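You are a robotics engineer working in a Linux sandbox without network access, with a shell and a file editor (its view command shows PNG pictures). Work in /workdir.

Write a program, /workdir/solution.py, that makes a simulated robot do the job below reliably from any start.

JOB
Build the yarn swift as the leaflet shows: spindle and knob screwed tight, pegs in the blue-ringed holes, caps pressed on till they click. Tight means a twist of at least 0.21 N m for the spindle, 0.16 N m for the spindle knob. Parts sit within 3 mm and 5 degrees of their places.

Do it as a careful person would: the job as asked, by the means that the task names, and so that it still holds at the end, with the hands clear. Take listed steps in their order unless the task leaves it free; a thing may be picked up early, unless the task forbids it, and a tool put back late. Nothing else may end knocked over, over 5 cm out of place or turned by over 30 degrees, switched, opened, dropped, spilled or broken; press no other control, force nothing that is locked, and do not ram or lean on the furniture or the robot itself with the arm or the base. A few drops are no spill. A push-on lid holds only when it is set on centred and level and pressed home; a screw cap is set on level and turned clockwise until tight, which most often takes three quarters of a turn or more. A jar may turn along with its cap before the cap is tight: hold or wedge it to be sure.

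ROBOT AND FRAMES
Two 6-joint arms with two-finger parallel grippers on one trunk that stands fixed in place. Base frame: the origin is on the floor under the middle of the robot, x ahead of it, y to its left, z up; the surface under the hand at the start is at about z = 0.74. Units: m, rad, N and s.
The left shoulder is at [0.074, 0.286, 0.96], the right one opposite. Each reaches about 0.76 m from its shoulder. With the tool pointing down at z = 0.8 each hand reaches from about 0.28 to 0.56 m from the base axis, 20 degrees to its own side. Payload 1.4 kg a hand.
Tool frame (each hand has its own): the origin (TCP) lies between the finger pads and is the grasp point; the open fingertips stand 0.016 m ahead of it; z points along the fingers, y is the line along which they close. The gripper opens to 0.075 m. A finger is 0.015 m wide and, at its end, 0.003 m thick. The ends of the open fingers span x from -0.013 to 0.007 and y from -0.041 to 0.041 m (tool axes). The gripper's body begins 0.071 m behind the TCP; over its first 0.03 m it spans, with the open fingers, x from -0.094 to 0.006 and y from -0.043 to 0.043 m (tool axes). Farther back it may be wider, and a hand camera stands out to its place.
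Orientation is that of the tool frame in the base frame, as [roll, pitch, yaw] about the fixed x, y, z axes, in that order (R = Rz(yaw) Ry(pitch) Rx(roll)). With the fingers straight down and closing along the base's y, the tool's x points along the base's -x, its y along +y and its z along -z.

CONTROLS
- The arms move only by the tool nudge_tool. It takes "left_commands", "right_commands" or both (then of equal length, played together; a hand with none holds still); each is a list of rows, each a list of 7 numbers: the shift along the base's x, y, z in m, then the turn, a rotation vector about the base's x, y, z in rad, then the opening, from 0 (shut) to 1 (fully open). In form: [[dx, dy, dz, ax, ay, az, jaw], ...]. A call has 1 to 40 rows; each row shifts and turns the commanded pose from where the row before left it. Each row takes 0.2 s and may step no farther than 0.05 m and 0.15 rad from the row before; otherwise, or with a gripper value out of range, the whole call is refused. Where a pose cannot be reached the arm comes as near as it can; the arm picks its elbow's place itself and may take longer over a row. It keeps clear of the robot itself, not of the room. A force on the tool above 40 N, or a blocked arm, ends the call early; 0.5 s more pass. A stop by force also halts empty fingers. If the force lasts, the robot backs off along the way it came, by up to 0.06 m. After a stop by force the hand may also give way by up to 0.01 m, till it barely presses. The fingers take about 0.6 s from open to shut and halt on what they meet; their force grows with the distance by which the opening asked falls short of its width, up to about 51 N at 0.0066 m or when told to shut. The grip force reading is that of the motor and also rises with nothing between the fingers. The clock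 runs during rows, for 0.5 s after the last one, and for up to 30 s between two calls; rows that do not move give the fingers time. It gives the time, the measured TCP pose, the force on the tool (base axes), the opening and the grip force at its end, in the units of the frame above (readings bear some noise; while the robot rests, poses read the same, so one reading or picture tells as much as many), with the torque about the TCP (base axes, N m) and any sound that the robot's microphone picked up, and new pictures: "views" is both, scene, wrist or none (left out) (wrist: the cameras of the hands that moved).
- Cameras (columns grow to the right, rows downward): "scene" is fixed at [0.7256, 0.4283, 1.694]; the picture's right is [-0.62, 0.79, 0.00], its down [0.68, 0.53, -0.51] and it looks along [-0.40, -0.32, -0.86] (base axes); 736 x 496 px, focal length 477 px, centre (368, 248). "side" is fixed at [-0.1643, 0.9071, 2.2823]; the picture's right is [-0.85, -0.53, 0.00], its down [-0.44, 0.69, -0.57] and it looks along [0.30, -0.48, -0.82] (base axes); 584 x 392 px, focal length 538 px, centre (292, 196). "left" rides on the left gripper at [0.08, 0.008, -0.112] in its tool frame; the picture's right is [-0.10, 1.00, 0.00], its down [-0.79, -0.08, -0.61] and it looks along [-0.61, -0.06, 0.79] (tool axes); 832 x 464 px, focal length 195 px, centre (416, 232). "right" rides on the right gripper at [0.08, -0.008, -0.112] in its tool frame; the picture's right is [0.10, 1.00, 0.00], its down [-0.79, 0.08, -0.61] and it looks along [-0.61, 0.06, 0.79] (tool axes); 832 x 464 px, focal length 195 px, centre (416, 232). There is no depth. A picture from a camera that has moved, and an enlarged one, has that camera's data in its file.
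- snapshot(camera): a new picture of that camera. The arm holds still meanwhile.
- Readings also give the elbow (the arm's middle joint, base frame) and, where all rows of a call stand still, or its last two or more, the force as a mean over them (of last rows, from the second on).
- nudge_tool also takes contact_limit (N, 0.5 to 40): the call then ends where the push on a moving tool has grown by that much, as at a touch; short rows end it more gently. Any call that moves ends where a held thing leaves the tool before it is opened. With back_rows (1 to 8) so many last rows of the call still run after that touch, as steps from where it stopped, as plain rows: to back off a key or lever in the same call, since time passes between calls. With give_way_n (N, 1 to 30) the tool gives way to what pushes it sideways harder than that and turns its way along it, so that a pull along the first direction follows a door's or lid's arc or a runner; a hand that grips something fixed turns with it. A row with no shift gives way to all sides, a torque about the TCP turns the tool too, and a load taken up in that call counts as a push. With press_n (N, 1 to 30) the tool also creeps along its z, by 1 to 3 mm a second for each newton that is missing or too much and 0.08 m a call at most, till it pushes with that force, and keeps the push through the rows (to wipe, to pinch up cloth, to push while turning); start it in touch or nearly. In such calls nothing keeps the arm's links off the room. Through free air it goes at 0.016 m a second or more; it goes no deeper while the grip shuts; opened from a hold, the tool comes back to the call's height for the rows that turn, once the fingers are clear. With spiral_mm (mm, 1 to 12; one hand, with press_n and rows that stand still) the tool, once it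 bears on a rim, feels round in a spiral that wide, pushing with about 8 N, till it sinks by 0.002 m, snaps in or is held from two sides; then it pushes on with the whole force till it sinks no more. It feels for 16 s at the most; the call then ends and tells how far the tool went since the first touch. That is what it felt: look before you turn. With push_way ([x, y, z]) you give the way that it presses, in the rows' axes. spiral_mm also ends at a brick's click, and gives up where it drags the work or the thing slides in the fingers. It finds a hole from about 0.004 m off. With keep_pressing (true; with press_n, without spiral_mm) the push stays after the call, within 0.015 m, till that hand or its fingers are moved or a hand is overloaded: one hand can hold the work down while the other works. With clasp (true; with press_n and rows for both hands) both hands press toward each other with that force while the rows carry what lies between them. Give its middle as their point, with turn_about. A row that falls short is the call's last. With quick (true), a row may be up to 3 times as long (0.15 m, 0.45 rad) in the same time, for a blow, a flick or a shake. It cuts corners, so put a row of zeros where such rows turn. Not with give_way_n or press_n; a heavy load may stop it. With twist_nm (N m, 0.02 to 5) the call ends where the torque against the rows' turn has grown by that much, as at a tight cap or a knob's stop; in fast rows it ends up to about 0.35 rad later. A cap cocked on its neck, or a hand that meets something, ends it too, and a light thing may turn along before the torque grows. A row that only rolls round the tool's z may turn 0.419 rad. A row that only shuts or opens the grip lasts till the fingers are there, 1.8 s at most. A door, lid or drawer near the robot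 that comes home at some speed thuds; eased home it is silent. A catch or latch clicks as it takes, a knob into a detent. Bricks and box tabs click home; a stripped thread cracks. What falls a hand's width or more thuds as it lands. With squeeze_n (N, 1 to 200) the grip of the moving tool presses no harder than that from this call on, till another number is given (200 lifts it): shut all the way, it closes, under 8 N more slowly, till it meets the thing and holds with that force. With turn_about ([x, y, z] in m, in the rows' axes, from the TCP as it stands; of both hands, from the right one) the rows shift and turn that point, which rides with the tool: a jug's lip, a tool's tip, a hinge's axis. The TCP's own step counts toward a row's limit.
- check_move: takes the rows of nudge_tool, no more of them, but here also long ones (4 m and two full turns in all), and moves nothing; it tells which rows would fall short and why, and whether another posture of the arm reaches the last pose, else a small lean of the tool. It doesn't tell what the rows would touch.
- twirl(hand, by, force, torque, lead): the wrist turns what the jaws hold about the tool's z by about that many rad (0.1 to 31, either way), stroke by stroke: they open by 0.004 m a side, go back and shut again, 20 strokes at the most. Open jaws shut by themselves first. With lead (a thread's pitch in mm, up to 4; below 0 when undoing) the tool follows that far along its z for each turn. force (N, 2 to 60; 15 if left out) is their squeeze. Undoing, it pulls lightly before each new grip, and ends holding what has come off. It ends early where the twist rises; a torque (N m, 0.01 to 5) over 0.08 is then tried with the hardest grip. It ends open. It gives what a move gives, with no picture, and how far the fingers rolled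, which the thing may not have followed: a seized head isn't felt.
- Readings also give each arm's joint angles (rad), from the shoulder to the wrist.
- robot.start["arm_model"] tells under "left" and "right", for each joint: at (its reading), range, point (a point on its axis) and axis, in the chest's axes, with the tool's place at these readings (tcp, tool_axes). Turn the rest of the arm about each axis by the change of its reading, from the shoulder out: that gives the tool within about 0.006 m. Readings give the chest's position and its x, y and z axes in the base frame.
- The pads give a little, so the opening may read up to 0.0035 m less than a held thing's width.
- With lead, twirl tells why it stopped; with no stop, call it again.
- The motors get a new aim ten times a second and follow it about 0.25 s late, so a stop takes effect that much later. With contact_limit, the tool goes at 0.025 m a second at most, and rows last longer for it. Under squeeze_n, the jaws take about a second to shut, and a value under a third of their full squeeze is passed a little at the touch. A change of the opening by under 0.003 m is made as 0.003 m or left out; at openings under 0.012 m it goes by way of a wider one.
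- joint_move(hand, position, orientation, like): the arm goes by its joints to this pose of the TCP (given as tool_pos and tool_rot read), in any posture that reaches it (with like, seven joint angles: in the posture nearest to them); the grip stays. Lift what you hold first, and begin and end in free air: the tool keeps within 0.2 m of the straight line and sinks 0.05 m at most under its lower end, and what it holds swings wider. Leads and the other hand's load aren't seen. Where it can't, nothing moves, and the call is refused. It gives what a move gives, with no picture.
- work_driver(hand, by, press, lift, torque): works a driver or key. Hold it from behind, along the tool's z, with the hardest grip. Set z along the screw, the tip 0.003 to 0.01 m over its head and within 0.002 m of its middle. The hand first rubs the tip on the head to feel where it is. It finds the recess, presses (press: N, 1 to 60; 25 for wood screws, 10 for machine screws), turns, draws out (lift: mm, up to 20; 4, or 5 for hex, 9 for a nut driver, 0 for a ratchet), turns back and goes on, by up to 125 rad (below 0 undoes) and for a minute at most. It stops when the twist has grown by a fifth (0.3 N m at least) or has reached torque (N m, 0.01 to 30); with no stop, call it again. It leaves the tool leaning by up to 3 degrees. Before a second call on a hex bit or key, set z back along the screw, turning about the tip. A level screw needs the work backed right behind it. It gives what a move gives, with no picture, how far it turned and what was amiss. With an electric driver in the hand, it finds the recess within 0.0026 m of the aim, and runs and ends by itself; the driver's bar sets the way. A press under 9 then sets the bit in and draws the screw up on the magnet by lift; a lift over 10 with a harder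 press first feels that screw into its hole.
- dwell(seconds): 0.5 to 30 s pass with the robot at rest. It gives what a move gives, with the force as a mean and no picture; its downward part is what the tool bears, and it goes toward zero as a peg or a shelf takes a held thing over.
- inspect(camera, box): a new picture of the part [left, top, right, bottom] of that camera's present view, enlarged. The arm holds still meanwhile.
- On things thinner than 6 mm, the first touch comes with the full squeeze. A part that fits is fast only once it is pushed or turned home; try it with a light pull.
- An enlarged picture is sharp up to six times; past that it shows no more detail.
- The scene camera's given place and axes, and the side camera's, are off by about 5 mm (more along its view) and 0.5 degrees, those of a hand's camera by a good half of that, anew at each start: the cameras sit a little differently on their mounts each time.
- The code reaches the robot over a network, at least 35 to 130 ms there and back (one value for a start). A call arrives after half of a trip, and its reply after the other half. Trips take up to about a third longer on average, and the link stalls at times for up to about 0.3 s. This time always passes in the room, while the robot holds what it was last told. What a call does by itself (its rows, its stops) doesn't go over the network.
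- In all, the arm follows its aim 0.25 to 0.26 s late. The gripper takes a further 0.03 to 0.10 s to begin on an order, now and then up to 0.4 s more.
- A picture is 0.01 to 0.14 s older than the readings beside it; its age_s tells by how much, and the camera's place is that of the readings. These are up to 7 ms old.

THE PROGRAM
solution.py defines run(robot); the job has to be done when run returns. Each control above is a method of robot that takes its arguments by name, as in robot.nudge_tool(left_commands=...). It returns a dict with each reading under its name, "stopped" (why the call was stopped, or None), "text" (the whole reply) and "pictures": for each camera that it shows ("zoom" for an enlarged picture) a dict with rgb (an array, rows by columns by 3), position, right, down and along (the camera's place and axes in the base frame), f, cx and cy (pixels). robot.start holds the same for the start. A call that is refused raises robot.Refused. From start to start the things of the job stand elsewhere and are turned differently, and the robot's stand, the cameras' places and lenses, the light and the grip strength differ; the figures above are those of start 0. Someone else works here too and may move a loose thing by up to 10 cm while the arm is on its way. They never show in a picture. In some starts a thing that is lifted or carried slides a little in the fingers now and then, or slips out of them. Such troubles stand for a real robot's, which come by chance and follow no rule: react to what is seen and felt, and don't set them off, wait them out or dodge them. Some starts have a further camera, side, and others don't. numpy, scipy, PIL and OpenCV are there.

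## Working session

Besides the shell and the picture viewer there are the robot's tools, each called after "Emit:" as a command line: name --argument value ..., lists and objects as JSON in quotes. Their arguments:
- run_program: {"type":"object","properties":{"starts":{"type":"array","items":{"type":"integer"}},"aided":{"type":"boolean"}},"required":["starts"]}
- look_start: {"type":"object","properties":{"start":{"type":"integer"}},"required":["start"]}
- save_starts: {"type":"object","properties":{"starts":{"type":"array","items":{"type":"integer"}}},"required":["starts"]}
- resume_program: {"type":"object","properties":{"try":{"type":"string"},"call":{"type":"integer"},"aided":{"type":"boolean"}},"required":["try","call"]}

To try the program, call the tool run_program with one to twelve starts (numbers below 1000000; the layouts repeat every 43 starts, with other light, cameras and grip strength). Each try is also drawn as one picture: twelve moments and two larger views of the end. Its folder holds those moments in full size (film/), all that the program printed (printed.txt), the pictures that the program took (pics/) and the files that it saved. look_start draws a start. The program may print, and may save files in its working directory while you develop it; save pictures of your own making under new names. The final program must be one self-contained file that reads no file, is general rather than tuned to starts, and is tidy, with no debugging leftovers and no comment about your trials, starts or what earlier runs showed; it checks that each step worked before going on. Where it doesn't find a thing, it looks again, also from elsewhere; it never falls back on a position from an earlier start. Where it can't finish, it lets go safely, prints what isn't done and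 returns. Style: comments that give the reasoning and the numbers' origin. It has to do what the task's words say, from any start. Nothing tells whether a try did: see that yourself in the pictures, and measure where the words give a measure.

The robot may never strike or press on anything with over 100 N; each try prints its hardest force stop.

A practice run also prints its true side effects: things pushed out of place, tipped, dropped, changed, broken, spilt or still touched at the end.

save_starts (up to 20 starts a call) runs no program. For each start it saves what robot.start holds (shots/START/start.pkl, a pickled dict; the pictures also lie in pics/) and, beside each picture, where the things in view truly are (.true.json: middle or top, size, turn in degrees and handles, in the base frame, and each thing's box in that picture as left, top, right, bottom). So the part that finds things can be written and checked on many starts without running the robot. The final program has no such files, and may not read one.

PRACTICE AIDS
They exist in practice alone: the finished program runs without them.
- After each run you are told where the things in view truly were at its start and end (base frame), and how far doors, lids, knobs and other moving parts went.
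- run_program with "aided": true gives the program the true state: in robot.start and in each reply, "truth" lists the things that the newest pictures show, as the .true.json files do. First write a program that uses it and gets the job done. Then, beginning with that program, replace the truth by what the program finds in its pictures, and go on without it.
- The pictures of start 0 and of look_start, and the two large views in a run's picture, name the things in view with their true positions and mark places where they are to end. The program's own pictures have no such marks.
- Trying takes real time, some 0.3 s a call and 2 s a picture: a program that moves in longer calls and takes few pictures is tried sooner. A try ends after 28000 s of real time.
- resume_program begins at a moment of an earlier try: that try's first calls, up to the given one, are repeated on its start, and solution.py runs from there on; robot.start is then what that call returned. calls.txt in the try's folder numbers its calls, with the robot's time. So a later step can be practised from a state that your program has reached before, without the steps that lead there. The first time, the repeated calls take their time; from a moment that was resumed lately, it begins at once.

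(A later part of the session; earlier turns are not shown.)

Emit:
run_program --starts '[20,21,22,23,24,25,26,27]'

```text
start 20: the program ran to its end; ended at 1297 s after 911 calls; force stops 0; side effects: none; picture: runs/039_start20/film.png
truly, at the start (base frame, m): pale swift foot middle [0.415, 0.09, 0.759], turned -90.0 degrees; dark swift foot middle [0.42, 0.425, 0.768], turned 0.0 degrees; nylon bush middle [0.275, -0.168, 0.754], turned 143.0 degrees; pale swift arm middle [0.506, 0.544, 0.757], turned 177.0 degrees; dark swift arm middle [0.42, 0.353, 0.766], turned 0.0 degrees; skein peg middle [0.49, -0.17, 0.808], turned -90.0 degrees; skein peg middle [0.49, -0.22, 0.808], turned -90.0 degrees; skein peg middle [0.49, -0.27, 0.808], turned -90.0 degrees; skein peg middle [0.49, -0.32, 0.808], turned -90.0 degrees; spindle middle [0.384, -0.39, 0.752], turned -45.0 degrees; spindle knob middle [0.25, -0.38, 0.751], turned -152.0 degrees; peg cap middle [0.42, -0.175, 0.758], turned -90.0 degrees; peg cap middle [0.28, -0.23, 0.758], turned 78.0 degrees; peg cap middle [0.478, -0.381, 0.75], turned 84.0 degrees; peg cap middle [0.351, -0.229, 0.758], turned -152.0 degrees; peg rack middle [0.38, -0.245, 0.752], turned -90.0 degrees
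truly, at the end (base frame, m): pale swift foot middle [0.349, 0.028, 0.759], turned 0.0 degrees; dark swift foot middle [0.349, 0.028, 0.752], turned -89.0 degrees; nylon bush middle [0.349, 0.028, 0.788], turned 127.0 degrees; pale swift arm middle [0.349, 0.028, 0.804], turned 45.0 degrees; dark swift arm middle [0.349, 0.028, 0.804], turned -45.0 degrees; skein peg middle [0.243, -0.078, 0.858], turned -60.0 degrees; skein peg middle [0.455, 0.134, 0.858], turned -59.0 degrees; skein peg middle [0.456, -0.078, 0.858], turned -55.0 degrees; skein peg middle [0.243, 0.134, 0.858], turned 1.0 degrees; spindle middle [0.349, 0.028, 0.795], turned 114.0 degrees; spindle knob middle [0.349, 0.028, 0.826], turned -95.0 degrees; peg cap middle [0.455, 0.134, 0.919], turned -43.0 degrees; peg cap middle [0.243, -0.078, 0.919], turned 78.0 degrees; peg cap middle [0.456, -0.078, 0.919], turned 103.0 degrees; peg cap middle [0.243, 0.134, 0.919], turned -64.0 degrees; bar rest middle [0.42, 0.425, 0.748], turned -90.0 degrees
.8 -0.1 -0.4 | 0.0 -0.0 0.1) tilt 0
[109] at grip (0.1 0.1 0.5 | 0.1 -0.1 -0.0) width 28.4
[110] cap 0.88/170 in hand (-0.2 0.7 -0.4 | -0.5 -0.0 -0.1) plan cap 0.5 stops 0 [('r', 0, 30, 0.5)]
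== hover805 call 805 t 1203 cpu 220
cap 0.95/169 <s 0.91 (-1.3 -0.8 1.1)> [111] in hand (-0.2 0.0 -0.5 | 0.3 0.0 0.1) miss (-1.0 1.7 12.5 | -0.2 0.7 0.0)
cap 0.91/169 <s 0.90 (-1.4 -0.8 0.9)> [112] in hand (-0.2 -0.1 -0.1 | 0.1 0.1 0.1) miss (-0.9 0.8 -0.6 | -0.4 0.3 0.0)
9:(-0.5 -2.0 7.3) 6:(0.7 0.2 5.2) 3:(1.2 0.1 3.9) 2:(0.9 0.1 1.6) cap 0.89/171 <s 0.81 (-1.2 -0.8 0.8)> [113] in hand (-0.2 -0.1 -0.0 | -0.6 -0.1 -0.2) LEFT [-1.37 -1.66  5.72]
cap 0.93/169 <s 0.91 (-0.6 -0.5 0.4)> [114] in hand (-0.2 0.0 0.4 | 0.5 0.1 -0.0) miss (0.7 -1.3 3.1 | 0.3 -0.3 0.0)
cap 0.92/171 <s 0.90 (-1.2 -0.8 0.8)> [115] in hand (-0.2 -0.0 -0.3 | 0.0 0.0 0.0) miss (0.8 -0.7 1.5 | 0.2 -0.2 -0.0)
9:(-0.8 -0.4 6.3) 6:(-0.5 -0.1 5.1) 3:(-0.4 -0.2 4.2) 2:(-2.6 -1.7 -1.3) cap 0.89/170 <s 0.89 (0.1 -0.2 0.1)> [116] in hand (-0.4 -0.0 0.5 | -0.5 -0.1 -0.2) LEFT [ 2.55 -0.24 -0.21]
press 17 (1.8 0.4 0.2 | -0.0 -0.3 -0.1)    ! nudge_tool 839 None heard: snap
cage 32.3 astir 0 astir 0  <s 0.89 [117] SEATED? cap; peg (-0.1 -0.0 0.2 | -0.0 -0.0 0.0) cross -0.8
== step14_0 call 856 t 1244 cpu 233
plan cap 5.1 stops 0 [('r', 17, 15, 1.8), ('r', 17, 15, 0.3)]
examine cap 0.93 (0.8 0.4 -0.2 | 0.0 -0.0 -0.1) tilt 0
[118] examine cap 0.94 (0.3 0.4 0.1 | 0.0 -0.0 -0.1) tilt 0
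[119] at grip (-0.9 -0.3 -0.1 | 0.1 0.4 -0.1) width 28.7
[120] cap 0.97/165 in hand (-0.2 0.0 -0.4 | -0.2 0.0 0.0) plan cap 0.3 stops 0 [('r', 0, 15, 0.3)]
== hover868 call 868 t 1259 cpu 236
cap 0.98/164 <s 0.79 (-0.7 -0.8 0.8)> [121] in hand (-0.3 0.2 -1.3 | 0.5 0.0 -0.0) miss (0.1 -2.3 11.3 | -0.2 0.7 -0.0)
cap 0.98/165 <s 0.77 (-0.1 -0.3 0.4)> [122] in hand (-0.5 0.2 1.0 | -4.0 -0.4 -0.4) miss (1.0 0.1 -0.2 | 3.0 -2.6 0.0)
cap 0.90/189 peg 0.66/31 <s 0.75 (0.0 -0.1 -0.2)> [123] in hand (-0.4 0.2 -0.4 | 1.2 0.1 0.1) miss (-0.4 -1.1 -2.1 | -0.8 0.8 -0.0)
9:(-0.1 -0.1 8.2) 6:(-0.7 -0.6 4.9) 3:(-0.5 0.5 1.9) 2:(-0.2 -0.4 0.3) cap 0.91/191 peg 0.68/25 <s 0.70 (-0.0 -0.3 -0.1)> [124] in hand (-0.3 -0.2 -0.3 | 1.2 0.0 0.0) LEFT [ 0.08 -0.07 -0.18]
press 17 (1.8 1.7 0.5 | 0.3 -0.3 -0.2)    ! nudge_tool 890 None heard: snap
cage 33.7 astir 0 astir 0  <s 0.92 [125] SEATED? cap; peg (-0.1 -0.0 -0.5 | -0.2 -0.6 -0.0) cross 0.5
== step15_0 call 907 t 1290 cpu 245
 <s 0.84 [126] CROSS -0.4
The swift is built.
ALL DONE cross 45.385827635506224

start 21: the program ran to its end; ended at 1439 s after 1028 calls; force stops 0; side effects: none; picture: runs/039_start21/film.png
truly, at the start (base frame, m): pale swift foot middle [0.515, 0.04, 0.759], turned -90.0 degrees; dark swift foot middle [0.52, 0.375, 0.768], turned 0.0 degrees; nylon bush middle [0.335, -0.201, 0.753], turned 85.0 degrees; pale swift arm middle [0.52, 0.447, 0.766], turned 0.0 degrees; dark swift arm middle [0.52, 0.303, 0.766], turned 0.0 degrees; skein peg middle [0.59, -0.22, 0.808], turned -90.0 degrees; skein peg middle [0.59, -0.27, 0.808], turned -90.0 degrees; skein peg middle [0.59, -0.32, 0.808], turned -90.0 degrees; skein peg middle [0.59, -0.37, 0.808], turned -90.0 degrees; spindle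 middle [0.415, -0.424, 0.751], turned 161.0 degrees; spindle knob middle [0.424, -0.357, 0.759], turned -4.0 degrees; peg cap middle [0.52, -0.225, 0.758], turned -90.0 degrees; peg cap middle [0.344, -0.392, 0.758], turned -26.0 degrees; peg cap middle [0.646, -0.346, 0.75], turned -106.0 degrees; peg cap middle [0.455, -0.265, 0.758], turned -90.0 degrees; bar rest middle [0.52, 0.375, 0.748], turned -90.0 degrees
truly, at the end (base frame, m): pale swift foot middle [0.412, -0.011, 0.759], turned -36.0 degrees; dark swift foot middle [0.412, -0.011, 0.752], turned -126.0 degrees; nylon bush middle [0.412, -0.011, 0.788], turned -161.0 degrees; pale swift arm middle [0.412, -0.011, 0.804], turned 9.0 degrees; dark swift arm middle [0.412, -0.011, 0.804], turned -81.0 degrees; skein peg middle [0.387, 0.137, 0.858], turned -65.0 degrees; skein peg middle [0.264, -0.034, 0.858], turned -65.0 degrees; skein peg middle [0.436, -0.159, 0.858], turned -97.0 degrees; skein peg middle [0.56, 0.012, 0.858], turned -150.0 degrees; spindle middle [0.412, -0.011, 0.795], turned -109.0 degrees; spindle knob middle [0.412, -0.011, 0.826], turned 54.0 degrees; peg cap middle [0.264, -0.034, 0.919], turned -51.0 degrees; peg cap middle [0.387, 0.137, 0.919], turned -16.0 degrees; peg cap middle [0.436, -0.159, 0.919], turned -79.0 degrees; peg cap middle [0.56, 0.012, 0.919], turned -179.0 degrees; bar rest middle [0.52, 0.375, 0.748], turned -90.0 degrees
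p 6.2 stops 0 [('r', 16, 30, 2.7), ('r', 16, 30, 0.5)]
examine cap 0.95 (1.1 0.2 -0.4 | 0.0 -0.0 -0.1) tilt 0
[134] examine cap 0.77 (-1.5 -1.8 -0.3 | 0.0 -0.0 -0.1) tilt 0
[135] at grip (-2.0 1.5 -0.6 | -0.0 0.1 0.1) width 28.7
[136] cap 0.91/160 in hand (-0.2 1.2 1.7 | 1.1 0.1 0.1) plan cap 0.5 stops 0 [('r', 0, 31, 0.5)]
== hover933 call 933 t 1340 cpu 276
cap 0.99/160 <s 0.81 (-2.1 -0.5 1.7)> [137] in hand (0.3 -0.2 -0.7 | -0.0 0.0 0.1) miss (1.0 2.2 17.8 | 0.2 -0.8 -0.0)
cap 0.96/161 <s 0.83 (-2.1 -0.6 1.4)> [138] in hand (0.3 -0.1 -0.5 | 0.0 0.0 0.0) miss (-0.4 1.0 1.0 | -0.1 -0.0 -0.0)
9:(-2.5 -0.6 6.7) 6:(0.3 -0.1 6.3) 3:(-1.5 -0.9 1.7) 2:(-4.5 -1.1 -1.0) cap 0.94/161 <s 0.86 (-1.9 -0.7 1.3)> [139] in hand (0.3 0.1 -0.6 | 0.3 0.0 0.1) LEFT [-0.83  0.24 -0.93]
press 17 (-0.9 -0.8 0.4 | -0.2 0.2 -0.1)    ! nudge_tool 950 None heard: snap
cage 33.4 astir 0 astir 0  <s 0.86 [140] SEATED? cap; peg (0.0 0.4 -0.2 | -0.0 0.2 0.0) cross -180.0
== step14_0 call 967 t 1371 cpu 284
plan cap 5.5 stops 0 [('r', 17, 15, 2.1), ('r', 17, 15, 0.3)]
examine cap 0.92 (-1.4 0.6 0.2 | -0.1 0.0 0.0) tilt 0
[141] examine cap 0.94 (0.2 0.2 0.1 | 0.0 -0.0 -0.1) tilt 0
[142] at grip (-0.7 -0.7 -0.1 | -0.0 0.2 -0.0) width 28.7
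[143] cap 0.80/165 in hand (-0.1 -0.5 0.3 | -0.1 -0.0 -0.1) plan cap 0.3 stops 0 [('r', 0, 14, 0.3)]
== hover980 call 980 t 1390 cpu 287
[144] cap 0.76/165 peg 0.51/45 [145] cap 0.76/166 dark arm 0.70/281 peg 0.50/45 <s 0.75 (-1.5 -1.8 2.6)> [146] in hand (-0.3 0.8 -2.5 | 0.5 0.1 0.1) miss (-2.2 -3.7 14.8 | -0.0 0.1 -0.0)
[147] cap 0.85/168 peg 0.47/43 [148] cap 0.83/168 peg 0.70/26 peg 0.53/43 <s 0.76 (-1.4 -1.2 1.8)> [149] in hand (-0.1 0.1 -0.3 | -3.5 -0.4 -0.3) miss (-0.5 0.4 -0.1 | 2.2 -2.4 -0.0)
cap 0.84/167 <s 0.75 (-0.7 -0.7 0.7)> [150] in hand (-0.5 -0.1 0.4 | 1.8 0.0 -0.1) miss (-1.9 -0.7 -1.6 | -1.2 0.9 0.0)
cap 0.95/170 peg 0.62/36 <s 0.75 (-1.5 -1.3 1.7)> [151] in hand (0.0 -0.1 -0.6 | -0.8 -0.2 -0.2) miss (-0.0 0.7 0.3 | 0.4 0.0 -0.0)
9:(0.0 -0.2 7.8) 6:(-0.3 -1.2 5.0) 3:(0.4 -0.3 3.5) 2:(-0.6 -1.8 -0.3) cap 0.81/167 peg 0.69/28 <s 0.66 (-1.9 -1.8 2.7)> [152] in hand (0.0 -0.3 0.3 | 2.5 0.1 -0.0) LEFT [-1.02 -0.47  0.29]
press 17 (1.2 1.8 0.4 | 0.2 -0.1 0.1)    ! nudge_tool 1007 None heard: snap
cage 33.3 astir 0 astir 0 dark arm 0.61/249 peg 0.66/33 <s 0.67 [153] SEATED? cap; peg (0.4 -0.1 -0.8 | 0.1 -0.1 0.0) cross -179.9
== step15_0 call 1024 t 1431 cpu 303
 <s 0.86 [154] CROSS -0.6
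The swift is built.
ALL DONE cross -134.4377400884068

start 22: the program ran to its end; ended at 1357 s after 959 calls; force stops 0; side effects: none; picture: runs/039_start22/film.png
truly, at the start (base frame, m): pale swift foot middle [0.365, -0.01, 0.759], turned -90.0 degrees; dark swift foot middle [0.37, 0.325, 0.768], turned 0.0 degrees; nylon bush middle [0.229, -0.337, 0.754], turned -60.0 degrees; pale swift arm middle [0.433, 0.406, 0.766], turned 8.0 degrees; dark swift arm middle [0.37, 0.253, 0.766], turned 0.0 degrees; skein peg middle [0.44, -0.27, 0.808], turned -90.0 degrees; skein peg middle [0.44, -0.32, 0.808], turned -90.0 degrees; skein peg middle [0.44, -0.37, 0.808], turned -90.0 degrees; skein peg middle [0.44, -0.42, 0.808], turned -90.0 degrees; spindle middle [0.286, -0.484, 0.752], turned -128.0 degrees; spindle knob middle [0.269, -0.403, 0.759], turned -173.0 degrees; peg cap middle [0.37, -0.275, 0.758], turned -90.0 degrees; peg cap middle [0.361, -0.329, 0.758], turned -87.0 degrees; peg cap middle [0.512, -0.376, 0.75], turned 142.0 degrees; peg cap middle [0.181, -0.27, 0.755], turned 171.0 degrees; peg rack middle [0.33, -0.345, 0.752], turned -90.0 degrees
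truly, at the end (base frame, m): pale swift foot middle [0.363, -0.011, 0.759], turned -91.0 degrees; dark swift foot middle [0.364, -0.01, 0.752], turned 0.0 degrees; nylon bush middle [0.364, -0.01, 0.788], turned -51.0 degrees; pale swift arm middle [0.364, -0.011, 0.804], turned -46.0 degrees; dark swift arm middle [0.364, -0.011, 0.804], turned 44.0 degrees; skein peg middle [0.473, 0.092, 0.858], turned -28.0 degrees; skein peg middle [0.255, -0.114, 0.858], turned -1.0 degrees; skein peg middle [0.259, 0.097, 0.858], turned 29.0 degrees; skein peg middle [0.469, -0.118, 0.858], turned -69.0 degrees; spindle middle [0.363, -0.011, 0.795], turned -163.0 degrees; spindle knob middle [0.363, -0.011, 0.826], turned -110.0 degrees; peg cap middle [0.255, -0.114, 0.919], turned -60.0 degrees; peg cap middle [0.259, 0.097, 0.919], turned 19.0 degrees; peg cap middle [0.473, 0.092, 0.919], turned 172.0 degrees; peg cap middle [0.469, -0.118, 0.919], turned -59.0 degrees; peg rack middle [0.329, -0.345, 0.752], turned -90.0 degrees
9] SEATED? cap; peg (-0.1 -0.1 -0.4 | 0.1 -0.1 0.0) cross 179.9
== step13_0 call 854 t 1240 cpu 256
plan cap 7.2 stops 0 [('r', 15, 48, 3.5), ('r', 15, 45, 0.8)]
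examine cap 0.94 (2.2 -1.2 1.5 | 2.8 1.8 0.0) tilt 0
[120] examine cap 0.90 (-0.0 -0.2 0.3 | -0.0 0.0 -0.0) tilt 0
[121] at grip (-0.5 -0.6 0.1 | 0.0 0.2 -0.1) width 28.9
[122] cap 0.93/153 in hand (0.1 -0.9 0.5 | 1.1 0.1 0.2) plan cap 0.8 stops 0 [('r', 0, 46, 0.8)]
== hover866 call 866 t 1262 cpu 258
cap 0.97/123 <l 0.83 (-2.3 -2.6 1.8)> [123] in hand (-0.1 1.0 -2.7 | 0.9 0.1 -0.2) miss (2.1 -3.0 10.5 | -1.6 1.2 -0.0)
cap 0.91/123 <l 0.73 (-0.6 -1.5 1.4)> [124] in hand (-0.1 0.0 -0.3 | -0.3 -0.0 -0.2) miss (0.9 -0.3 1.2 | 0.2 0.1 0.0)
9:(0.3 -0.7 6.9) 6:(0.6 -1.1 5.7) 3:(0.6 -1.9 1.2) 2:(-1.3 -1.8 -1.1) cap 0.86/132 <l 0.74 (-1.1 -1.6 0.9)> [125] in hand (-0.2 -0.4 0.6 | -1.0 -0.1 -0.3) LEFT [ 0.01 -0.39 -0.16]
press 17 (-0.3 0.1 0.2 | 0.1 0.1 -0.0)    ! nudge_tool 885 None heard: snap
cage 32.8 astir 0 astir 108 astir 0  <l 0.63 [126] SEATED? cap; peg (0.1 -0.1 0.0 | -0.5 -0.1 0.0) cross -179.3
== step14_0 call 906 t 1298 cpu 266
plan cap 7.2 stops 0 [('r', 22, 41, 3.1), ('r', 22, 45, 1.1)]
examine cap 0.95 (0.1 0.2 2.0 | 4.3 -0.4 -0.0) tilt 0
[127] plan cap 5.0 stops 0 [('r', 17, 15, 1.7), ('r', 17, 15, 0.3)]
examine cap 0.92 (1.0 0.2 -0.5 | -0.0 0.1 0.0) tilt 0
[128] examine cap 0.93 (-0.1 0.3 0.1 | 0.0 0.0 -0.0) tilt 0
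[129] at grip (-0.4 0.2 0.3 | 0.1 0.0 0.0) width 28.9
[130] cap 0.94/157 in hand (-0.1 -0.2 0.7 | 0.3 0.0 0.0) plan cap 0.3 stops 0 [('r', 0, 15, 0.3)]
== hover921 call 921 t 1322 cpu 269
[131] cap 0.64/187 peg 0.66/60 peg 0.66/33 [132] cap 0.63/185 peg 0.64/58 peg 0.62/34 <s 0.79 (-2.0 -1.6 2.5)> [133] in hand (-0.4 0.1 -1.8 | 0.1 0.0 0.0) miss (2.0 -0.9 11.9 | -0.1 0.9 -0.0)
[134] cap 0.66/186 peg 0.66/50 peg 0.64/35 [135] cap 0.67/184 peg 0.65/49 peg 0.64/34 <s 0.80 (-0.6 -0.4 0.4)> [136] in hand (-0.5 -0.4 -0.2 | 1.8 0.0 0.0) miss (0.6 0.1 2.0 | -0.8 1.3 -0.0)
9:(-0.9 -0.0 7.8) 6:(-0.7 -0.0 5.6) 3:(-1.0 -0.3 3.9) 2:(-3.2 -2.0 0.4) cap 0.72/182 peg 0.57/35 peg 0.67/37 <s 0.77 (0.8 0.6 -0.6)> [137] in hand (-0.7 0.8 -0.1 | -1.5 -0.1 -0.1) LEFT [-0.39 -0.01 -0.36]
press 17 (-0.3 -0.1 0.8 | 0.0 0.1 -0.0)    ! nudge_tool 938 None heard: snap
cage 32.8 astir 0 astir 0 peg 0.60/30 peg 0.64/34 <s 0.82 [138] SEATED? cap; peg (0.2 -0.4 0.6 | -0.0 -0.5 0.0) cross -0.5
== step15_0 call 955 t 1350 cpu 280
 <s 0.81 [139] CROSS -0.1
The swift is built.
ALL DONE cross -134.94336499155634

start 23: the program ran to its end; ended at 2115 s after 1176 calls; force stops 1, the hardest at 40 N; side effects: sw peg0 on the floor; sw cap2 on the floor; picture: runs/039_start23/film.png
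truly, at the start (base frame, m): pale swift foot middle [0.415, 0.04, 0.759], turned -90.0 degrees; dark swift foot middle [0.42, 0.375, 0.768], turned 0.0 degrees; nylon bush middle [0.285, -0.24, 0.754], turned -90.0 degrees; pale swift arm middle [0.44, 0.505, 0.759], turned 168.0 degrees; dark swift arm middle [0.42, 0.303, 0.766], turned 0.0 degrees; skein peg middle [0.49, -0.22, 0.808], turned -90.0 degrees; skein peg middle [0.49, -0.27, 0.808], turned -90.0 degrees; skein peg middle [0.49, -0.32, 0.808], turned -90.0 degrees; skein peg middle [0.49, -0.37, 0.808], turned -90.0 degrees; spindle middle [0.326, -0.395, 0.755], turned -158.0 degrees; spindle knob middle [0.297, -0.408, 0.755], turned -168.0 degrees; peg cap middle [0.42, -0.225, 0.758], turned -90.0 degrees; peg cap middle [0.42, -0.29, 0.758], turned -90.0 degrees; peg cap middle [0.532, -0.348, 0.754], turned 103.0 degrees; peg cap middle [0.362, -0.294, 0.758], turned 174.0 degrees; peg rack middle [0.38, -0.295, 0.752], turned -90.0 degrees
truly, at the end (base frame, m): pale swift foot middle [0.388, -0.012, 0.759], turned -1.0 degrees; dark swift foot middle [0.388, -0.012, 0.752], turned -90.0 degrees; nylon bush middle [0.389, -0.013, 0.788], turned -91.0 degrees; pale swift arm middle [0.389, -0.012, 0.804], turned -162.0 degrees; dark swift arm middle [0.388, -0.012, 0.804], turned -72.0 degrees; skein peg middle [-0.332, 2.402, 0.008], turned 134.0 degrees; skein peg middle [0.434, -0.155, 0.858], turned 50.0 degrees; skein peg middle [0.342, 0.131, 0.859], turned -32.0 degrees; skein peg middle [0.245, -0.058, 0.858], turned 123.0 degrees; spindle middle [0.388, -0.012, 0.795], turned 23.0 degrees; spindle knob middle [0.388, -0.012, 0.826], turned -92.0 degrees; peg cap middle [0.434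, -0.155, 0.919], turned 32.0 degrees; peg cap middle [0.483, -0.483, 0.75], turned -127.0 degrees; peg cap middle [0.245, -0.058, 0.919], turned 122.0 degrees; peg rack middle [0.379, -0.295, 0.752], turned -90.0 degrees; bar rest middle [0.42, 0.375, 0.748], turned -90.0 degrees
.8 0.6 | 2.4 2.6 0.1)
[166] cap 0.94/158 pale arm 0.67/323 dark arm 0.60/275 peg 0.22/113 [167] cap 0.94/157 pale arm 0.67/323 dark arm 0.58/274 peg 0.15/115 <l 0.71 (-0.1 0.1 -0.1)> [168] in hand (0.1 0.2 -0.2 | -1.4 0.1 0.2) LOST peg
== step14_4 call 1009 t 1487 cpu 358
seek peg
[169] dark arm 0.64/368 peg 0.19/112 peg 0.56/111 <s 0.69 [170] peg 0.89
== step13_1 call 1017 t 1497 cpu 369
   ! nudge_tool 1018 None the right upper arm leant on something, up to 6 N|heard: pop, thud, thud, thud, thud
Starting the step anew: the right arm met something: it leant on it
== step13_2 call 1018 t 1515 cpu 372
Starting the step anew: no free way for the right arm
== step13_3 call 1019 t 1516 cpu 380
Starting the step anew: no free way for the right arm
== step13_4 call 1020 t 1527 cpu 392
AMISS (-6.4 -16.4 33.8 | -3.6 0.3 -0.8)
[171] cap 0.92/159 in hand (0.1 -0.2 1.0 | -0.5 0.1 0.1) AMISS (-7.6 -16.6 41.2 | -4.8 0.5 -1.0)
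   ! nudge_tool 1026 stopped in row 3 (right hand): the force on the tool passed its limit at 40 N (the readings are from after the stop); the commanded pose is now the measured one stopped in row 3 (right hand): the force on the tool passed its limit at 40 N (the readings are from after the stop); the commanded pose is now the measured one
Starting the step anew: the right arm met something: stopped in row 3 (right hand): the force on the tool passed its limit at 40 N (the readings are from after the stop); the commanded pose is now the measured one
== step13_5 call 1026 t 1558 cpu 400
AMISS (4.2 9.4 6.9 | 1.8 -0.8 0.2)
[172] cap 0.98/156 in hand (0.2 0.7 -0.7 | -0.6 -0.0 -0.0) AMISS (3.6 0.2 6.0 | -0.8 -1.2 0.1)
set down (-2.5 1.9 -0.9 | 0.1 0.2 0.0)
AMISS (-3.5 3.9 -4.4 | 0.3 0.7 0.4)
seek peg
peg 0.72
peg 0.45
peg 0.46
peg 0.46
Starting the step anew: the peg wasn't found
== step13_6 call 1094 t 1804 cpu 504
seek peg
peg 0.79
peg 0.43
peg 0.44
peg 0.46
Starting the step anew: the peg wasn't found
== step13_7 call 1153 t 2036 cpu 605
seek peg
peg 0.87
== step13_8 call 1156 t 2036 cpu 612
[173] pale arm 0.20/404 dark arm 0.16/357 peg 0.32/70 peg 0.01/40 peg 0.23/61 [174] peg 0.04/71 <s 0.81 [175] Starting the step anew: no grip brings the peg to its place
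== step13_9 call 1159 t 2036 cpu 631
Starting the step anew: no grip brings the peg to its place
== step13_10 call 1159 t 2036 cpu 641
seek peg
peg 0.70
peg 0.73
CRASH SystemError('call budget') g:2309 < send:711 < run:734 < steer:748 < travel:1217 < tour:1263
== crash call 1177 t 2115 cpu 667

start 24: the program ran to its end; ended at 1596 s after 1157 calls; force stops 0; side effects: none; picture: runs/039_start24/film.png
truly, at the start (base frame, m): pale swift foot middle [0.365, -0.01, 0.759], turned -90.0 degrees; dark swift foot middle [0.37, 0.325, 0.768], turned 0.0 degrees; nylon bush middle [0.188, -0.26, 0.754], turned 10.0 degrees; pale swift arm middle [0.37, 0.397, 0.766], turned 0.0 degrees; dark swift arm middle [0.37, 0.253, 0.766], turned 0.0 degrees; skein peg middle [0.44, -0.27, 0.808], turned -90.0 degrees; skein peg middle [0.44, -0.32, 0.808], turned -90.0 degrees; skein peg middle [0.44, -0.37, 0.808], turned -90.0 degrees; skein peg middle [0.44, -0.42, 0.808], turned -90.0 degrees; spindle middle [0.321, -0.498, 0.751], turned 158.0 degrees; spindle knob middle [0.256, -0.466, 0.751], turned -75.0 degrees; peg cap middle [0.238, -0.319, 0.758], turned 14.0 degrees; peg cap middle [0.189, -0.446, 0.756], turned -138.0 degrees; peg cap middle [0.48, -0.483, 0.75], turned 38.0 degrees; peg cap middle [0.245, -0.236, 0.755], turned 92.0 degrees; peg rack middle [0.33, -0.345, 0.752], turned -90.0 degrees
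truly, at the end (base frame, m): pale swift foot middle [0.37, -0.008, 0.759], turned -91.0 degrees; dark swift foot middle [0.37, -0.007, 0.752], turned 0.0 degrees; nylon bush middle [0.371, -0.008, 0.788], turned -69.0 degrees; pale swift arm middle [0.37, -0.008, 0.804], turned -46.0 degrees; dark swift arm middle [0.37, -0.008, 0.804], turned -135.0 degrees; skein peg middle [0.264, -0.114, 0.858], turned 60.0 degrees; skein peg middle [0.266, 0.107, 0.859], turned 29.0 degrees; skein peg middle [0.474, -0.116, 0.858], turned -2.0 degrees; skein peg middle [0.475, 0.098, 0.858], turned -89.0 degrees; spindle middle [0.37, -0.008, 0.795], turned 110.0 degrees; spindle knob middle [0.37, -0.008, 0.826], turned 38.0 degrees; peg cap middle [0.474, -0.116, 0.919], turned -121.0 degrees; peg cap middle [0.264, -0.114, 0.919], turned 101.0 degrees; peg cap middle [0.266, 0.115, 0.919], turned -173.0 degrees; peg cap middle [0.475, 0.098, 0.919], turned 18.0 degrees; peg rack middle [0.329, -0.345, 0.752], turned -90.0 degrees
, 1.0)]
== hover1034 call 1034 t 1441 cpu 349
[172] cap 0.60/191 dark arm 0.16/234 pale arm 0.16/276 peg 0.23/34 peg 0.20/30 peg 0.19/32 [173] cap 0.69/192 peg 0.65/33 peg 0.24/59 <l 0.79 (-0.0 -0.8 3.3)> [174] in hand (-0.3 0.7 -3.2 | -0.9 -0.1 -0.0) LOST peg
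== step14_4 call 1037 t 1441 cpu 353
seek peg
[175] pale foot 0.60/160 [176] pale foot 0.60/165 <s 0.81 [177] == step14_5 call 1042 t 1453 cpu 357
[178] pale foot 0.59/161 [179] pale foot 0.61/165 <s 0.84 [180] [181] cap 0.90/173 in hand (-0.4 -1.0 3.5 | 1.7 0.1 0.1) plan cap 1.0 stops 0 [('r', 0, 39, 1.0)]
== hover1049 call 1049 t 1479 cpu 372
[182] cap 0.63/189 peg 0.65/29 [183] cap 0.66/189 peg 0.70/29 <l 0.79 (-0.1 0.2 0.5)> [184] in hand (-0.4 0.0 -0.8 | 0.1 0.0 0.0) miss (-0.8 1.4 13.9 | 0.9 -0.0 -0.0)
[185] cap 0.68/140 peg 0.67/30 [186] cap 0.67/140 peg 0.67/30 <l 0.76 (-0.2 0.1 0.1)> [187] in hand (-0.5 0.4 -0.2 | -2.3 -0.2 -0.1) miss (-0.7 2.6 0.4 | 1.3 2.4 0.0)
[188] cap 0.57/190 peg 0.65/31 [189] cap 0.57/190 peg 0.68/32 <l 0.81 (0.2 0.1 -0.0)> [190] in hand (-0.3 0.1 -0.7 | 0.3 0.1 0.0) miss (1.2 -0.8 -0.7 | -0.3 -0.1 -0.0)
9:(-0.1 0.8 8.8) 6:(-0.0 0.4 5.3) 3:(-0.5 -0.6 2.4) 2:(-0.9 -1.2 -0.1) [191] cap 0.53/193 peg 0.62/33 [192] cap 0.52/193 peg 0.62/33 <l 0.57 (0.1 0.1 0.7)> [193] in hand (-0.3 0.2 -1.4 | 0.5 0.1 0.0) LEFT [1.34 2.04 5.81]
[194] cap 0.51/193 peg 0.67/31 [195] cap 0.51/192 peg 0.61/32 <l 0.74 (-0.1 0.0 0.2)> [196] in hand (-0.4 -0.4 1.8 | 0.4 0.1 0.0) miss (-1.0 -0.7 2.5 | -0.3 -1.1 -0.0)
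9:(0.8 -0.1 8.5) 6:(0.4 -0.2 5.4) 3:(0.3 -0.3 2.8) 2:(-1.5 -0.3 -1.1) [197] cap 0.47/189 peg 0.66/32 [198] cap 0.56/140 peg 0.65/31 <l 0.75 (-0.6 0.7 1.5)> [199] in hand (-0.4 0.4 -1.5 | -0.8 0.0 -0.1) LEFT [-0.21 -0.81 -0.14]
press 17 (-2.4 -1.5 -3.1 | -0.1 0.8 -0.2) press 21 (-0.9 -0.3 -2.3 | -0.3 0.3 0.1) press 24 (-1.3 -0.2 -1.8 | 0.1 0.6 0.0) press 27 (-1.2 0.3 -2.3 | 0.4 0.5 -0.3)    ! nudge_tool 1090 None heard: snap
cage 32.3 astir 19027 cage 32.7 astir 0 astir 0 peg 0.70/28 <l 0.65 [200] SEATED? cap; peg (0.0 0.0 -0.3 | 0.0 -0.3 -0.0) cross 179.8
== step15_0 call 1116 t 1544 cpu 392
peg 0.69/90 <l 0.57 [201] CROSS -1.7
peg 0.68/27 peg 0.60/33 <l 0.70 [202] [203] pale foot 0.62/136 dark foot 0.61/135 pale arm 0.67/212 peg 0.65/35 [204] pale foot 0.62/136 dark foot 0.61/135 pale arm 0.69/213 peg 0.66/35 <l 0.60 [205] cage 32.5 astir 2746 cage 33.6 astir 0 astir 0 == step15_1 call 1153 t 1592 cpu 408
 <l 0.58 [206] CROSS 0.3
The swift is built.
ALL DONE cross -135.29727579485936

start 25: the program ran to its end; ended at 181 s after 49 calls; force stops 0; side effects: none; picture: runs/039_start25/film.png
truly, at the start (base frame, m): pale swift foot middle [0.465, 0.04, 0.759], turned -90.0 degrees; dark swift foot middle [0.47, 0.375, 0.768], turned 0.0 degrees; nylon bush middle [0.293, -0.237, 0.754], turned -50.0 degrees; pale swift arm middle [0.528, 0.522, 0.75], turned 156.0 degrees; dark swift arm middle [0.47, 0.303, 0.766], turned 0.0 degrees; skein peg middle [0.54, -0.22, 0.808], turned -90.0 degrees; skein peg middle [0.54, -0.27, 0.808], turned -90.0 degrees; skein peg middle [0.54, -0.32, 0.808], turned -90.0 degrees; skein peg middle [0.54, -0.37, 0.808], turned -90.0 degrees; spindle middle [0.424, -0.375, 0.76], turned 114.0 degrees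; spindle knob middle [0.338, -0.365, 0.759], turned -131.0 degrees; peg cap middle [0.47, -0.225, 0.758], turned -90.0 degrees; peg cap middle [0.47, -0.29, 0.758], turned -90.0 degrees; peg cap middle [0.611, -0.347, 0.75], turned -162.0 degrees; peg cap middle [0.415, -0.288, 0.758], turned 44.0 degrees; peg rack middle [0.43, -0.295, 0.752], turned -90.0 degrees
truly, at the end (base frame, m): pale swift foot middle [0.465, 0.04, 0.759], turned -90.0 degrees; dark swift foot middle [0.47, 0.375, 0.768], turned 0.0 degrees; nylon bush middle [0.293, -0.237, 0.754], turned -50.0 degrees; pale swift arm middle [0.528, 0.522, 0.75], turned 156.0 degrees; dark swift arm middle [0.47, 0.303, 0.766], turned 0.0 degrees; skein peg middle [0.54, -0.22, 0.808], turned -90.0 degrees; skein peg middle [0.54, -0.27, 0.808], turned -90.0 degrees; skein peg middle [0.54, -0.32, 0.808], turned -90.0 degrees; skein peg middle [0.54, -0.37, 0.808], turned -90.0 degrees; spindle middle [0.424, -0.375, 0.76], turned 114.0 degrees; spindle knob middle [0.338, -0.365, 0.759], turned -131.0 degrees; peg cap middle [0.47, -0.225, 0.758], turned -90.0 degrees; peg cap middle [0.47, -0.29, 0.758], turned -90.0 degrees; peg cap middle [0.611, -0.347, 0.75], turned -162.0 degrees; peg cap middle [0.415, -0.288, 0.758], turned 44.0 degrees; bar rest middle [0.47, 0.375, 0.748], turned -90.0 degrees
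rack 0.70 pale foot 0.51 pale arm 0.47 dark foot 0.30
rack 0.71 pale foot 0.52 pale arm 0.48 dark foot 0.32
rack 0.66 pale foot 0.53 pale arm 0.41 dark foot 0.30 dark arm 0.26
rack 0.65 pale foot 0.48 pale arm 0.37 dark foot 0.26
CRASH Trouble("the leaflet wasn't found") find_all:1315 < survey:1317 < go:2331 < guarded:2326
== crash call 49 t 181 cpu 177

start 26: the program ran to its end; ended at 1864 s after 1203 calls; force stops 0; side effects: sw peg1 is still touched; picture: runs/039_start26/film.png
truly, at the start (base frame, m): pale swift foot middle [0.465, 0.04, 0.759], turned -90.0 degrees; dark swift foot middle [0.47, 0.375, 0.768], turned 0.0 degrees; nylon bush middle [0.311, -0.212, 0.754], turned -25.0 degrees; pale swift arm middle [0.532, 0.502, 0.758], turned -18.0 degrees; dark swift arm middle [0.47, 0.303, 0.766], turned 0.0 degrees; skein peg middle [0.54, -0.22, 0.808], turned -90.0 degrees; skein peg middle [0.54, -0.27, 0.808], turned -90.0 degrees; skein peg middle [0.54, -0.32, 0.808], turned -90.0 degrees; skein peg middle [0.54, -0.37, 0.808], turned -90.0 degrees; spindle middle [0.306, -0.381, 0.759], turned 100.0 degrees; spindle knob middle [0.369, -0.37, 0.759], turned -166.0 degrees; peg cap middle [0.484, -0.291, 0.758], turned -107.0 degrees; peg cap middle [0.279, -0.315, 0.754], turned 21.0 degrees; peg cap middle [0.47, -0.43, 0.75], turned -100.0 degrees; peg cap middle [0.405, -0.265, 0.758], turned -90.0 degrees; bar rest middle [0.47, 0.375, 0.748], turned -90.0 degrees
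truly, at the end (base frame, m): pale swift foot middle [0.39, -0.016, 0.759], turned -8.0 degrees; dark swift foot middle [0.39, -0.016, 0.752], turned -97.0 degrees; nylon bush middle [0.39, -0.016, 0.788], turned 74.0 degrees; pale swift arm middle [0.39, -0.016, 0.804], turned 37.0 degrees; dark swift arm middle [0.391, -0.016, 0.804], turned -54.0 degrees; skein peg middle [0.302, 0.104, 0.858], turned -9.0 degrees; skein peg middle [0.583, -0.476, 0.778], turned 68.0 degrees; skein peg middle [0.479, -0.138, 0.858], turned -99.0 degrees; skein peg middle [0.27, -0.106, 0.858], turned -21.0 degrees; spindle middle [0.39, -0.016, 0.795], turned -78.0 degrees; spindle knob middle [0.39, -0.016, 0.826], turned -63.0 degrees; peg cap middle [0.526, -0.454, 0.779], turned 64.0 degrees; peg cap middle [0.27, -0.106, 0.919], turned -170.0 degrees; peg cap middle [0.479, -0.138, 0.919], turned -93.0 degrees; peg cap middle [0.302, 0.104, 0.919], turned 2.0 degrees; peg rack middle [0.429, -0.295, 0.752], turned -90.0 degrees
0.3)> [191] in hand (-0.4 0.1 -0.6 | 0.6 0.2 -0.6) LEFT [ 1.1  -2.18 13.8 ]
[192] peg 0.84/108 dark arm 0.67/144 pale arm 0.35/309 [193] peg 0.92/107 pale foot 0.68/67 <s 0.93 (1.5 -2.0 -0.3)> [194] in hand (-0.4 0.1 -0.2 | -0.0 0.3 -0.9) miss (-2.7 1.3 0.7 | 0.5 1.7 0.0)
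peg 0.92/107 <s 0.91 (0.8 -1.2 -0.2)> [195] in hand (-0.5 0.1 -0.3 | 0.1 0.3 -1.0) miss (0.4 0.6 0.9 | 0.1 0.2 0.0)
15:(-1.9 0.5 13.0) 12:(-0.6 -0.6 9.8) 9:(1.4 -1.1 8.9) 1:(1.6 -0.6 4.2) 0:(1.6 -0.6 3.7) [196] peg 0.88/82 pale foot 0.66/86 dark foot 0.44/52 pale arm 0.35/262 peg 0.89/87 dark foot 0.57/51 <s 0.72 (1.6 -3.0 -0.3)> [197] in hand (-0.5 0.1 -0.0 | 0.2 0.3 -0.9) LEFT [ 1.29 -1.77 13.8 ]
[198] peg 0.85/106 pale foot 0.69/57 dark arm 0.69/137 pale arm 0.33/308 [199] peg 0.92/104 pale foot 0.68/71 <s 0.91 (1.1 -1.5 -0.1)> [200] in hand (-0.6 -0.1 0.5 | -0.5 0.4 -1.1) miss (-2.3 2.0 0.8 | -0.1 0.6 0.0)
[201] peg 0.91/94 pale foot 0.68/66 [202] peg 0.91/94 pale foot 0.66/67 <s 0.78 (1.1 -1.7 -0.3)> [203] in hand (-0.7 0.1 -0.4 | 0.3 0.3 -1.1) miss (1.3 1.8 0.9 | 0.2 -0.0 0.0)
[204] peg 0.89/88 pale foot 0.69/71 peg 0.89/87 <s 0.93 (1.4 -1.8 -0.4)> [205] in hand (-0.6 0.3 -0.6 | 0.9 -0.0 -0.5) miss (-1.9 0.3 -1.6 | 1.3 0.3 0.0)
15:(-1.0 1.1 12.3) 12:(-0.4 0.5 9.1) 9:(-1.4 1.1 6.8) 1:(-2.9 2.4 -4.1) 0:(-2.3 2.0 -3.7) [206] peg 0.89/63 pale foot 0.64/95 dark foot 0.21/61 [207] peg 0.88/61 pale foot 0.70/95 dark foot 0.39/61 <s 0.72 (2.5 -3.7 -1.7)> [208] in hand (-1.0 -1.4 -0.1 | -1.4 0.4 -1.2) LEFT [ 0.36 -0.56 -1.64]
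[209] pale foot 0.56/13 pale arm 0.65/137 peg 0.32/111 [210] pale foot 0.57/14 pale arm 0.66/137 peg 0.34/106 <s 0.69 [211] [212] pale foot 0.63/10 pale arm 0.63/130 peg 0.23/104 [213] pale foot 0.62/9 pale arm 0.60/131 peg 0.15/109 <s 0.66 [214] LOST peg
== step14_7 call 1182 t 1791 cpu 500
seek peg
peg 0.86
== step14_8 call 1186 t 1810 cpu 506
 <l 0.83 [215] plan peg 13.4 stops 20 [('r', 22, 47, 5.9), ('r', 22, 45, 4.5)]
examine peg 0.51 (0.2 -2.9 0.6 | -0.4 -0.9 0.7) tilt 83
[216] examine peg 0.38 (-0.1 0.4 0.1 | 0.6 0.4 0.8) tilt 84
[217] at grip (1.2 0.6 0.7 | 0.2 -0.0 -0.1) width 14.3
[218] peg 0.97/46 in hand (1.0 0.9 4.6 | -2.6 0.3 -0.3) plan peg 15.5 stops 20 [('r', 0, 53, 6.1), ('l', 60, 30, 4.7), ('l', 60, 60, 1.7)]
Starting the step anew: no free way for the right arm
== step14_9 call 1202 t 1839 cpu 524
CRASH SystemError('call budget') g:2309 < picture:1059 < look:1153 < look_in_hand:1660 < set_down:1716 < clear_hands:1738
== crash call 1204 t 1864 cpu 530

start 27: the program ran to its end; ended at 1372 s after 928 calls; force stops 0; side effects: none; picture: runs/039_start27/film.png
truly, at the start (base frame, m): pale swift foot middle [0.37, -0.008, 0.759], turned -7.0 degrees; dark swift foot middle [0.37, 0.325, 0.768], turned 0.0 degrees; nylon bush middle [0.199, -0.26, 0.754], turned 105.0 degrees; pale swift arm middle [0.425, 0.477, 0.759], turned -156.0 degrees; dark swift arm middle [0.37, 0.253, 0.766], turned 0.0 degrees; skein peg middle [0.44, -0.27, 0.808], turned -90.0 degrees; skein peg middle [0.44, -0.32, 0.808], turned -90.0 degrees; skein peg middle [0.44, -0.37, 0.808], turned -90.0 degrees; skein peg middle [0.44, -0.42, 0.808], turned -90.0 degrees; spindle middle [0.314, -0.466, 0.752], turned -74.0 degrees; spindle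 knob middle [0.215, -0.398, 0.759], turned 115.0 degrees; peg cap middle [0.37, -0.275, 0.758], turned -90.0 degrees; peg cap middle [0.37, -0.34, 0.758], turned -90.0 degrees; peg cap middle [0.385, -0.41, 0.758], turned -157.0 degrees; peg cap middle [0.243, -0.338, 0.758], turned -84.0 degrees; peg rack middle [0.33, -0.345, 0.752], turned -90.0 degrees
truly, at the end (base frame, m): pale swift foot middle [0.368, -0.001, 0.759], turned -22.0 degrees; dark swift foot middle [0.368, -0.001, 0.752], turned -112.0 degrees; nylon bush middle [0.368, -0.002, 0.788], turned 69.0 degrees; pale swift arm middle [0.368, -0.001, 0.804], turned -158.0 degrees; dark swift arm middle [0.368, -0.001, 0.804], turned -67.0 degrees; skein peg middle [0.507, 0.056, 0.858], turned -33.0 degrees; skein peg middle [0.229, -0.058, 0.858], turned 0.0 degrees; skein peg middle [0.31, 0.137, 0.858], turned 4.0 degrees; skein peg middle [0.426, -0.139, 0.858], turned -36.0 degrees; spindle middle [0.368, -0.001, 0.795], turned -56.0 degrees; spindle knob middle [0.368, -0.001, 0.826], turned 114.0 degrees; peg cap middle [0.229, -0.058, 0.919], turned -33.0 degrees; peg cap middle [0.426, -0.139, 0.919], turned -52.0 degrees; peg cap middle [0.507, 0.056, 0.919], turned -45.0 degrees; peg cap middle [0.31, 0.137, 0.919], turned -66.0 degrees; peg rack middle [0.329, -0.345, 0.752], turned -90.0 degrees
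d (-0.3 0.1 0.2 | -0.4 -0.4 -0.0) LEFT [-6.18 -2.8  -0.07]
press 17 (0.1 1.0 -1.6 | 0.3 -0.0 0.2)    ! nudge_tool 809 None heard: snap
cage 33.3 astir 0 astir 0  <l 0.82 [120] SEATED? cap; peg (0.1 -0.0 -0.3 | -0.0 -0.2 -0.0) cross -179.1
== step13_0 call 826 t 1268 cpu 250
plan cap 4.9 stops 0 [('r', 17, 15, 1.6), ('r', 17, 14, 0.4)]
examine cap 0.95 (2.1 -0.3 -0.8 | -0.1 0.1 0.1) tilt 0
[121] examine cap 0.95 (-0.4 -0.9 -0.1 | -0.0 -0.0 -0.1) tilt 0
[122] at grip (0.3 -0.2 -0.0 | 0.1 0.1 0.0) width 28.6
[123] cap 0.82/161 in hand (0.0 -0.1 0.8 | 1.4 0.1 0.1) plan cap 0.4 stops 0 [('r', 0, 16, 0.4)]
== hover838 call 838 t 1286 cpu 252
[124] cap 0.69/159 cap 0.70/159 <l 0.83 (-2.5 -1.2 2.7)> [125] in hand (-0.0 0.5 -2.2 | -1.0 0.1 0.2) miss (0.6 -0.4 11.7 | 0.6 0.2 -0.0)
cap 0.81/159 <l 0.79 (-1.2 -0.8 1.5)> [126] in hand (-0.1 -0.1 0.2 | -1.2 0.1 0.2) miss (0.7 0.3 0.6 | 0.4 -1.0 -0.0)
9:(-0.2 0.0 8.7) 6:(0.3 -0.6 6.1) 3:(-0.1 1.0 1.3) 2:(-0.5 -0.9 1.0) cap 0.91/159 <l 0.66 (-1.6 -0.9 1.8)> [127] in hand (-0.1 0.0 -0.1 | 0.6 0.1 0.1) LEFT [0.27 0.1  0.13]
press 17 (-0.5 -0.4 0.9 | 0.0 -0.0 -0.0)    ! nudge_tool 856 None heard: snap
cage 32.5 astir 0 astir 0  <l 0.80 [128] SEATED? cap; peg (0.2 0.2 0.2 | -0.2 -0.0 -0.0) cross -178.9
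== step14_0 call 873 t 1315 cpu 261
plan cap 4.8 stops 0 [('r', 17, 15, 1.5), ('r', 17, 15, 0.3)]
examine cap 0.96 (0.7 0.5 -0.9 | 0.1 -0.0 0.1) tilt 0
[129] examine cap 0.88 (0.7 -0.2 0.6 | -0.0 -0.0 -31.3) tilt 0
[130] at grip (-0.4 -0.1 -0.2 | 0.1 0.2 -0.0) width 28.8
[131] cap 0.96/163 in hand (-0.0 -0.6 0.2 | 0.4 0.0 0.0) plan cap 0.3 stops 0 [('r', 0, 15, 0.3)]
== hover886 call 886 t 1334 cpu 264
cap 0.82/163 <l 0.64 (-0.9 -1.1 1.1)> [132] in hand (-0.0 -0.0 -1.0 | 1.0 -0.0 -0.1) miss (1.1 -1.9 11.3 | -0.7 0.4 0.0)
cap 0.96/167 <l 0.75 (-0.1 0.1 -0.3)> [133] in hand (-0.0 0.2 0.5 | -2.6 -0.1 -0.1) miss (0.1 -0.4 0.3 | 2.1 -1.3 -0.0)
cap 0.93/166 <l 0.87 (-0.5 -0.9 0.8)> [134] in hand (-0.0 0.3 -1.2 | -0.1 0.1 0.2) miss (0.6 -1.4 -1.4 | -0.3 -0.1 -0.0)
9:(-0.2 -0.0 8.6) 6:(-0.7 -0.9 5.6) 3:(-0.4 -1.2 2.3) 2:(-1.1 -1.1 -0.5) cap 0.95/168 <l 0.73 (-0.5 -0.8 0.8)> [135] in hand (-0.0 -0.1 -0.6 | 2.2 -0.0 -0.1) LEFT [ 0.14 -0.1   0.12]
press 17 (-0.2 -0.6 1.0 | -0.3 0.1 0.1)    ! nudge_tool 907 None heard: snap
cage 33.6 astir 0 astir 0  <l 0.84 [136] SEATED? cap; peg (-0.2 -0.1 -0.1 | 0.0 -0.1 -0.0) cross 178.9
== step15_0 call 924 t 1364 cpu 274
 <l 0.67 [137] CROSS 1.2
The swift is built.
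ALL DONE cross -136.20704734058575
```

```bash
cd /workdir; cp -r src keep/src_039; for s in 20 21 22 23 24 26 27; do echo "$s: $(grep -o '== step[0-9_]* call [0-9]*' runs/039_start$s/printed.txt | sed 's/== step//; s/ call /:/' | tr '\n' ' ')"; done; grep -o "cage [0-9.]*\( astir [0-9]*\)*\( cage [0-9.]*\( astir [0-9]*\)*\)*" runs/039_*/printed.txt | cut -c6-
```

```text
20: 0_0:21 1_0:42 2_0:78 3_0:245 4_0:284 5_0:323 6_0:361 7_0:537 8_0:587 9_0:623 10_0:659 11_0:694 12_0:742 13_0:792 14_0:856 15_0:907 
21: 0_0:21 1_0:43 2_0:85 3_0:251 4_0:311 5_0:362 6_0:400 7_0:576 8_0:613 9_0:658 10_0:693 11_0:767 12_0:815 13_0:920 14_0:967 15_0:1024 
22: 0_0:21 1_0:21 2_0:58 2_1:65 2_2:69 3_0:259 4_0:299 5_0:338 6_0:383 7_0:571 8_0:613 9_0:655 10_0:696 11_0:732 12_0:791 12_1:794 12_2:796 12_3:799 13_0:854 14_0:906 15_0:955 
23: 0_0:21 1_0:43 2_0:81 3_0:263 4_0:300 5_0:350 6_0:388 7_0:573 8_0:625 9_0:662 10_0:698 11_0:747 12_0:795 13_0:842 13_1:898 13_2:905 13_0:916 14_3:956 14_4:1009 13_1:1017 13_2:1018 13_3:1019 13_4:1020 13_5:1026 13_6:1094 13_7:1153 13_8:1156 13_9:1159 13_10:1159 
24: 0_0:21 1_0:21 2_0:61 3_0:224 4_0:264 5_0:302 6_0:338 7_0:514 8_0:559 9_0:594 10_0:630 11_0:664 12_0:713 13_0:769 14_0:858 14_1:927 14_2:960 14_3:1030 14_4:1037 14_5:1042 15_0:1116 15_1:1153 
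26: 0_0:21 1_0:43 2_0:97 3_0:281 4_0:318 4_1:334 4_2:336 4_3:339 5_0:379 6_0:415 7_0:595 8_0:631 9_0:669 10_0:705 11_0:739 12_0:788 13_0:845 14_0:894 15_0:943 15_1:947 14_1:953 14_2:953 14_3:956 14_4:973 14_5:1035 14_6:1068 14_7:1182 14_8:1186 14_9:1202 
27: 0_0:21 1_0:21 2_0:58 3_0:259 4_0:304 5_0:342 6_0:383 7_0:559 8_0:598 8_1:613 9_0:644 10_0:678 11_0:712 12_0:762 13_0:826 14_0:873 15_0:924 
039_start20/printed.txt:cage 33.7 astir 0 astir 0
039_start20/printed.txt:cage 33.7 astir 0 astir 0
039_start20/printed.txt:cage 32.3 astir 0 astir 0
039_start20/printed.txt:cage 33.7 astir 0 astir 0
039_start21/printed.txt:cage 33.3 astir 0 astir 0
039_start21/printed.txt:cage 33.4 astir 0 astir 0
039_start21/printed.txt:cage 33.4 astir 0 astir 0
039_start21/printed.txt:cage 33.3 astir 0 astir 0
039_start22/printed.txt:cage 33.4 astir 342 cage 32.8 astir 0 astir 0
039_start22/printed.txt:cage 33.3 astir 0 astir 271 astir 0
039_start22/printed.txt:cage 32.8 astir 0 astir 108 astir 0
039_start22/printed.txt:cage 32.8 astir 0 astir 0
039_start23/printed.txt:cage 32.4 astir 0 astir 0
039_start23/printed.txt:cage 32.4 astir 0 astir 0
039_start23/printed.txt:cage 32.8 astir 0 astir 0
039_start24/printed.txt:cage 32.7 astir 0 astir 0
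039_start24/printed.txt:cage 33.1 astir 0 astir 0
039_start24/printed.txt:cage 32.7 astir 0 astir 118 astir 0
039_start24/printed.txt:cage 32.3 astir 19027 cage 32.7 astir 0 astir 0
039_start24/printed.txt:cage 32.5 astir 2746 cage 33.6 astir 0 astir 0
039_start26/printed.txt:cage 32.7 astir 0 astir 0
039_start26/printed.txt:cage 32.7 astir 619 cage 32.9 astir 0 astir 0
039_start26/printed.txt:cage 32.5 astir 0 astir 0
039_start26/printed.txt:cage 32.4 astir 0 astir 0
039_start27/printed.txt:cage 32.8 astir 0 astir 0
039_start27/printed.txt:cage 33.3 astir 0 astir 0
039_start27/printed.txt:cage 32.5 astir 0 astir 0
039_start27/printed.txt:cage 33.6 astir 0 astir 0
```

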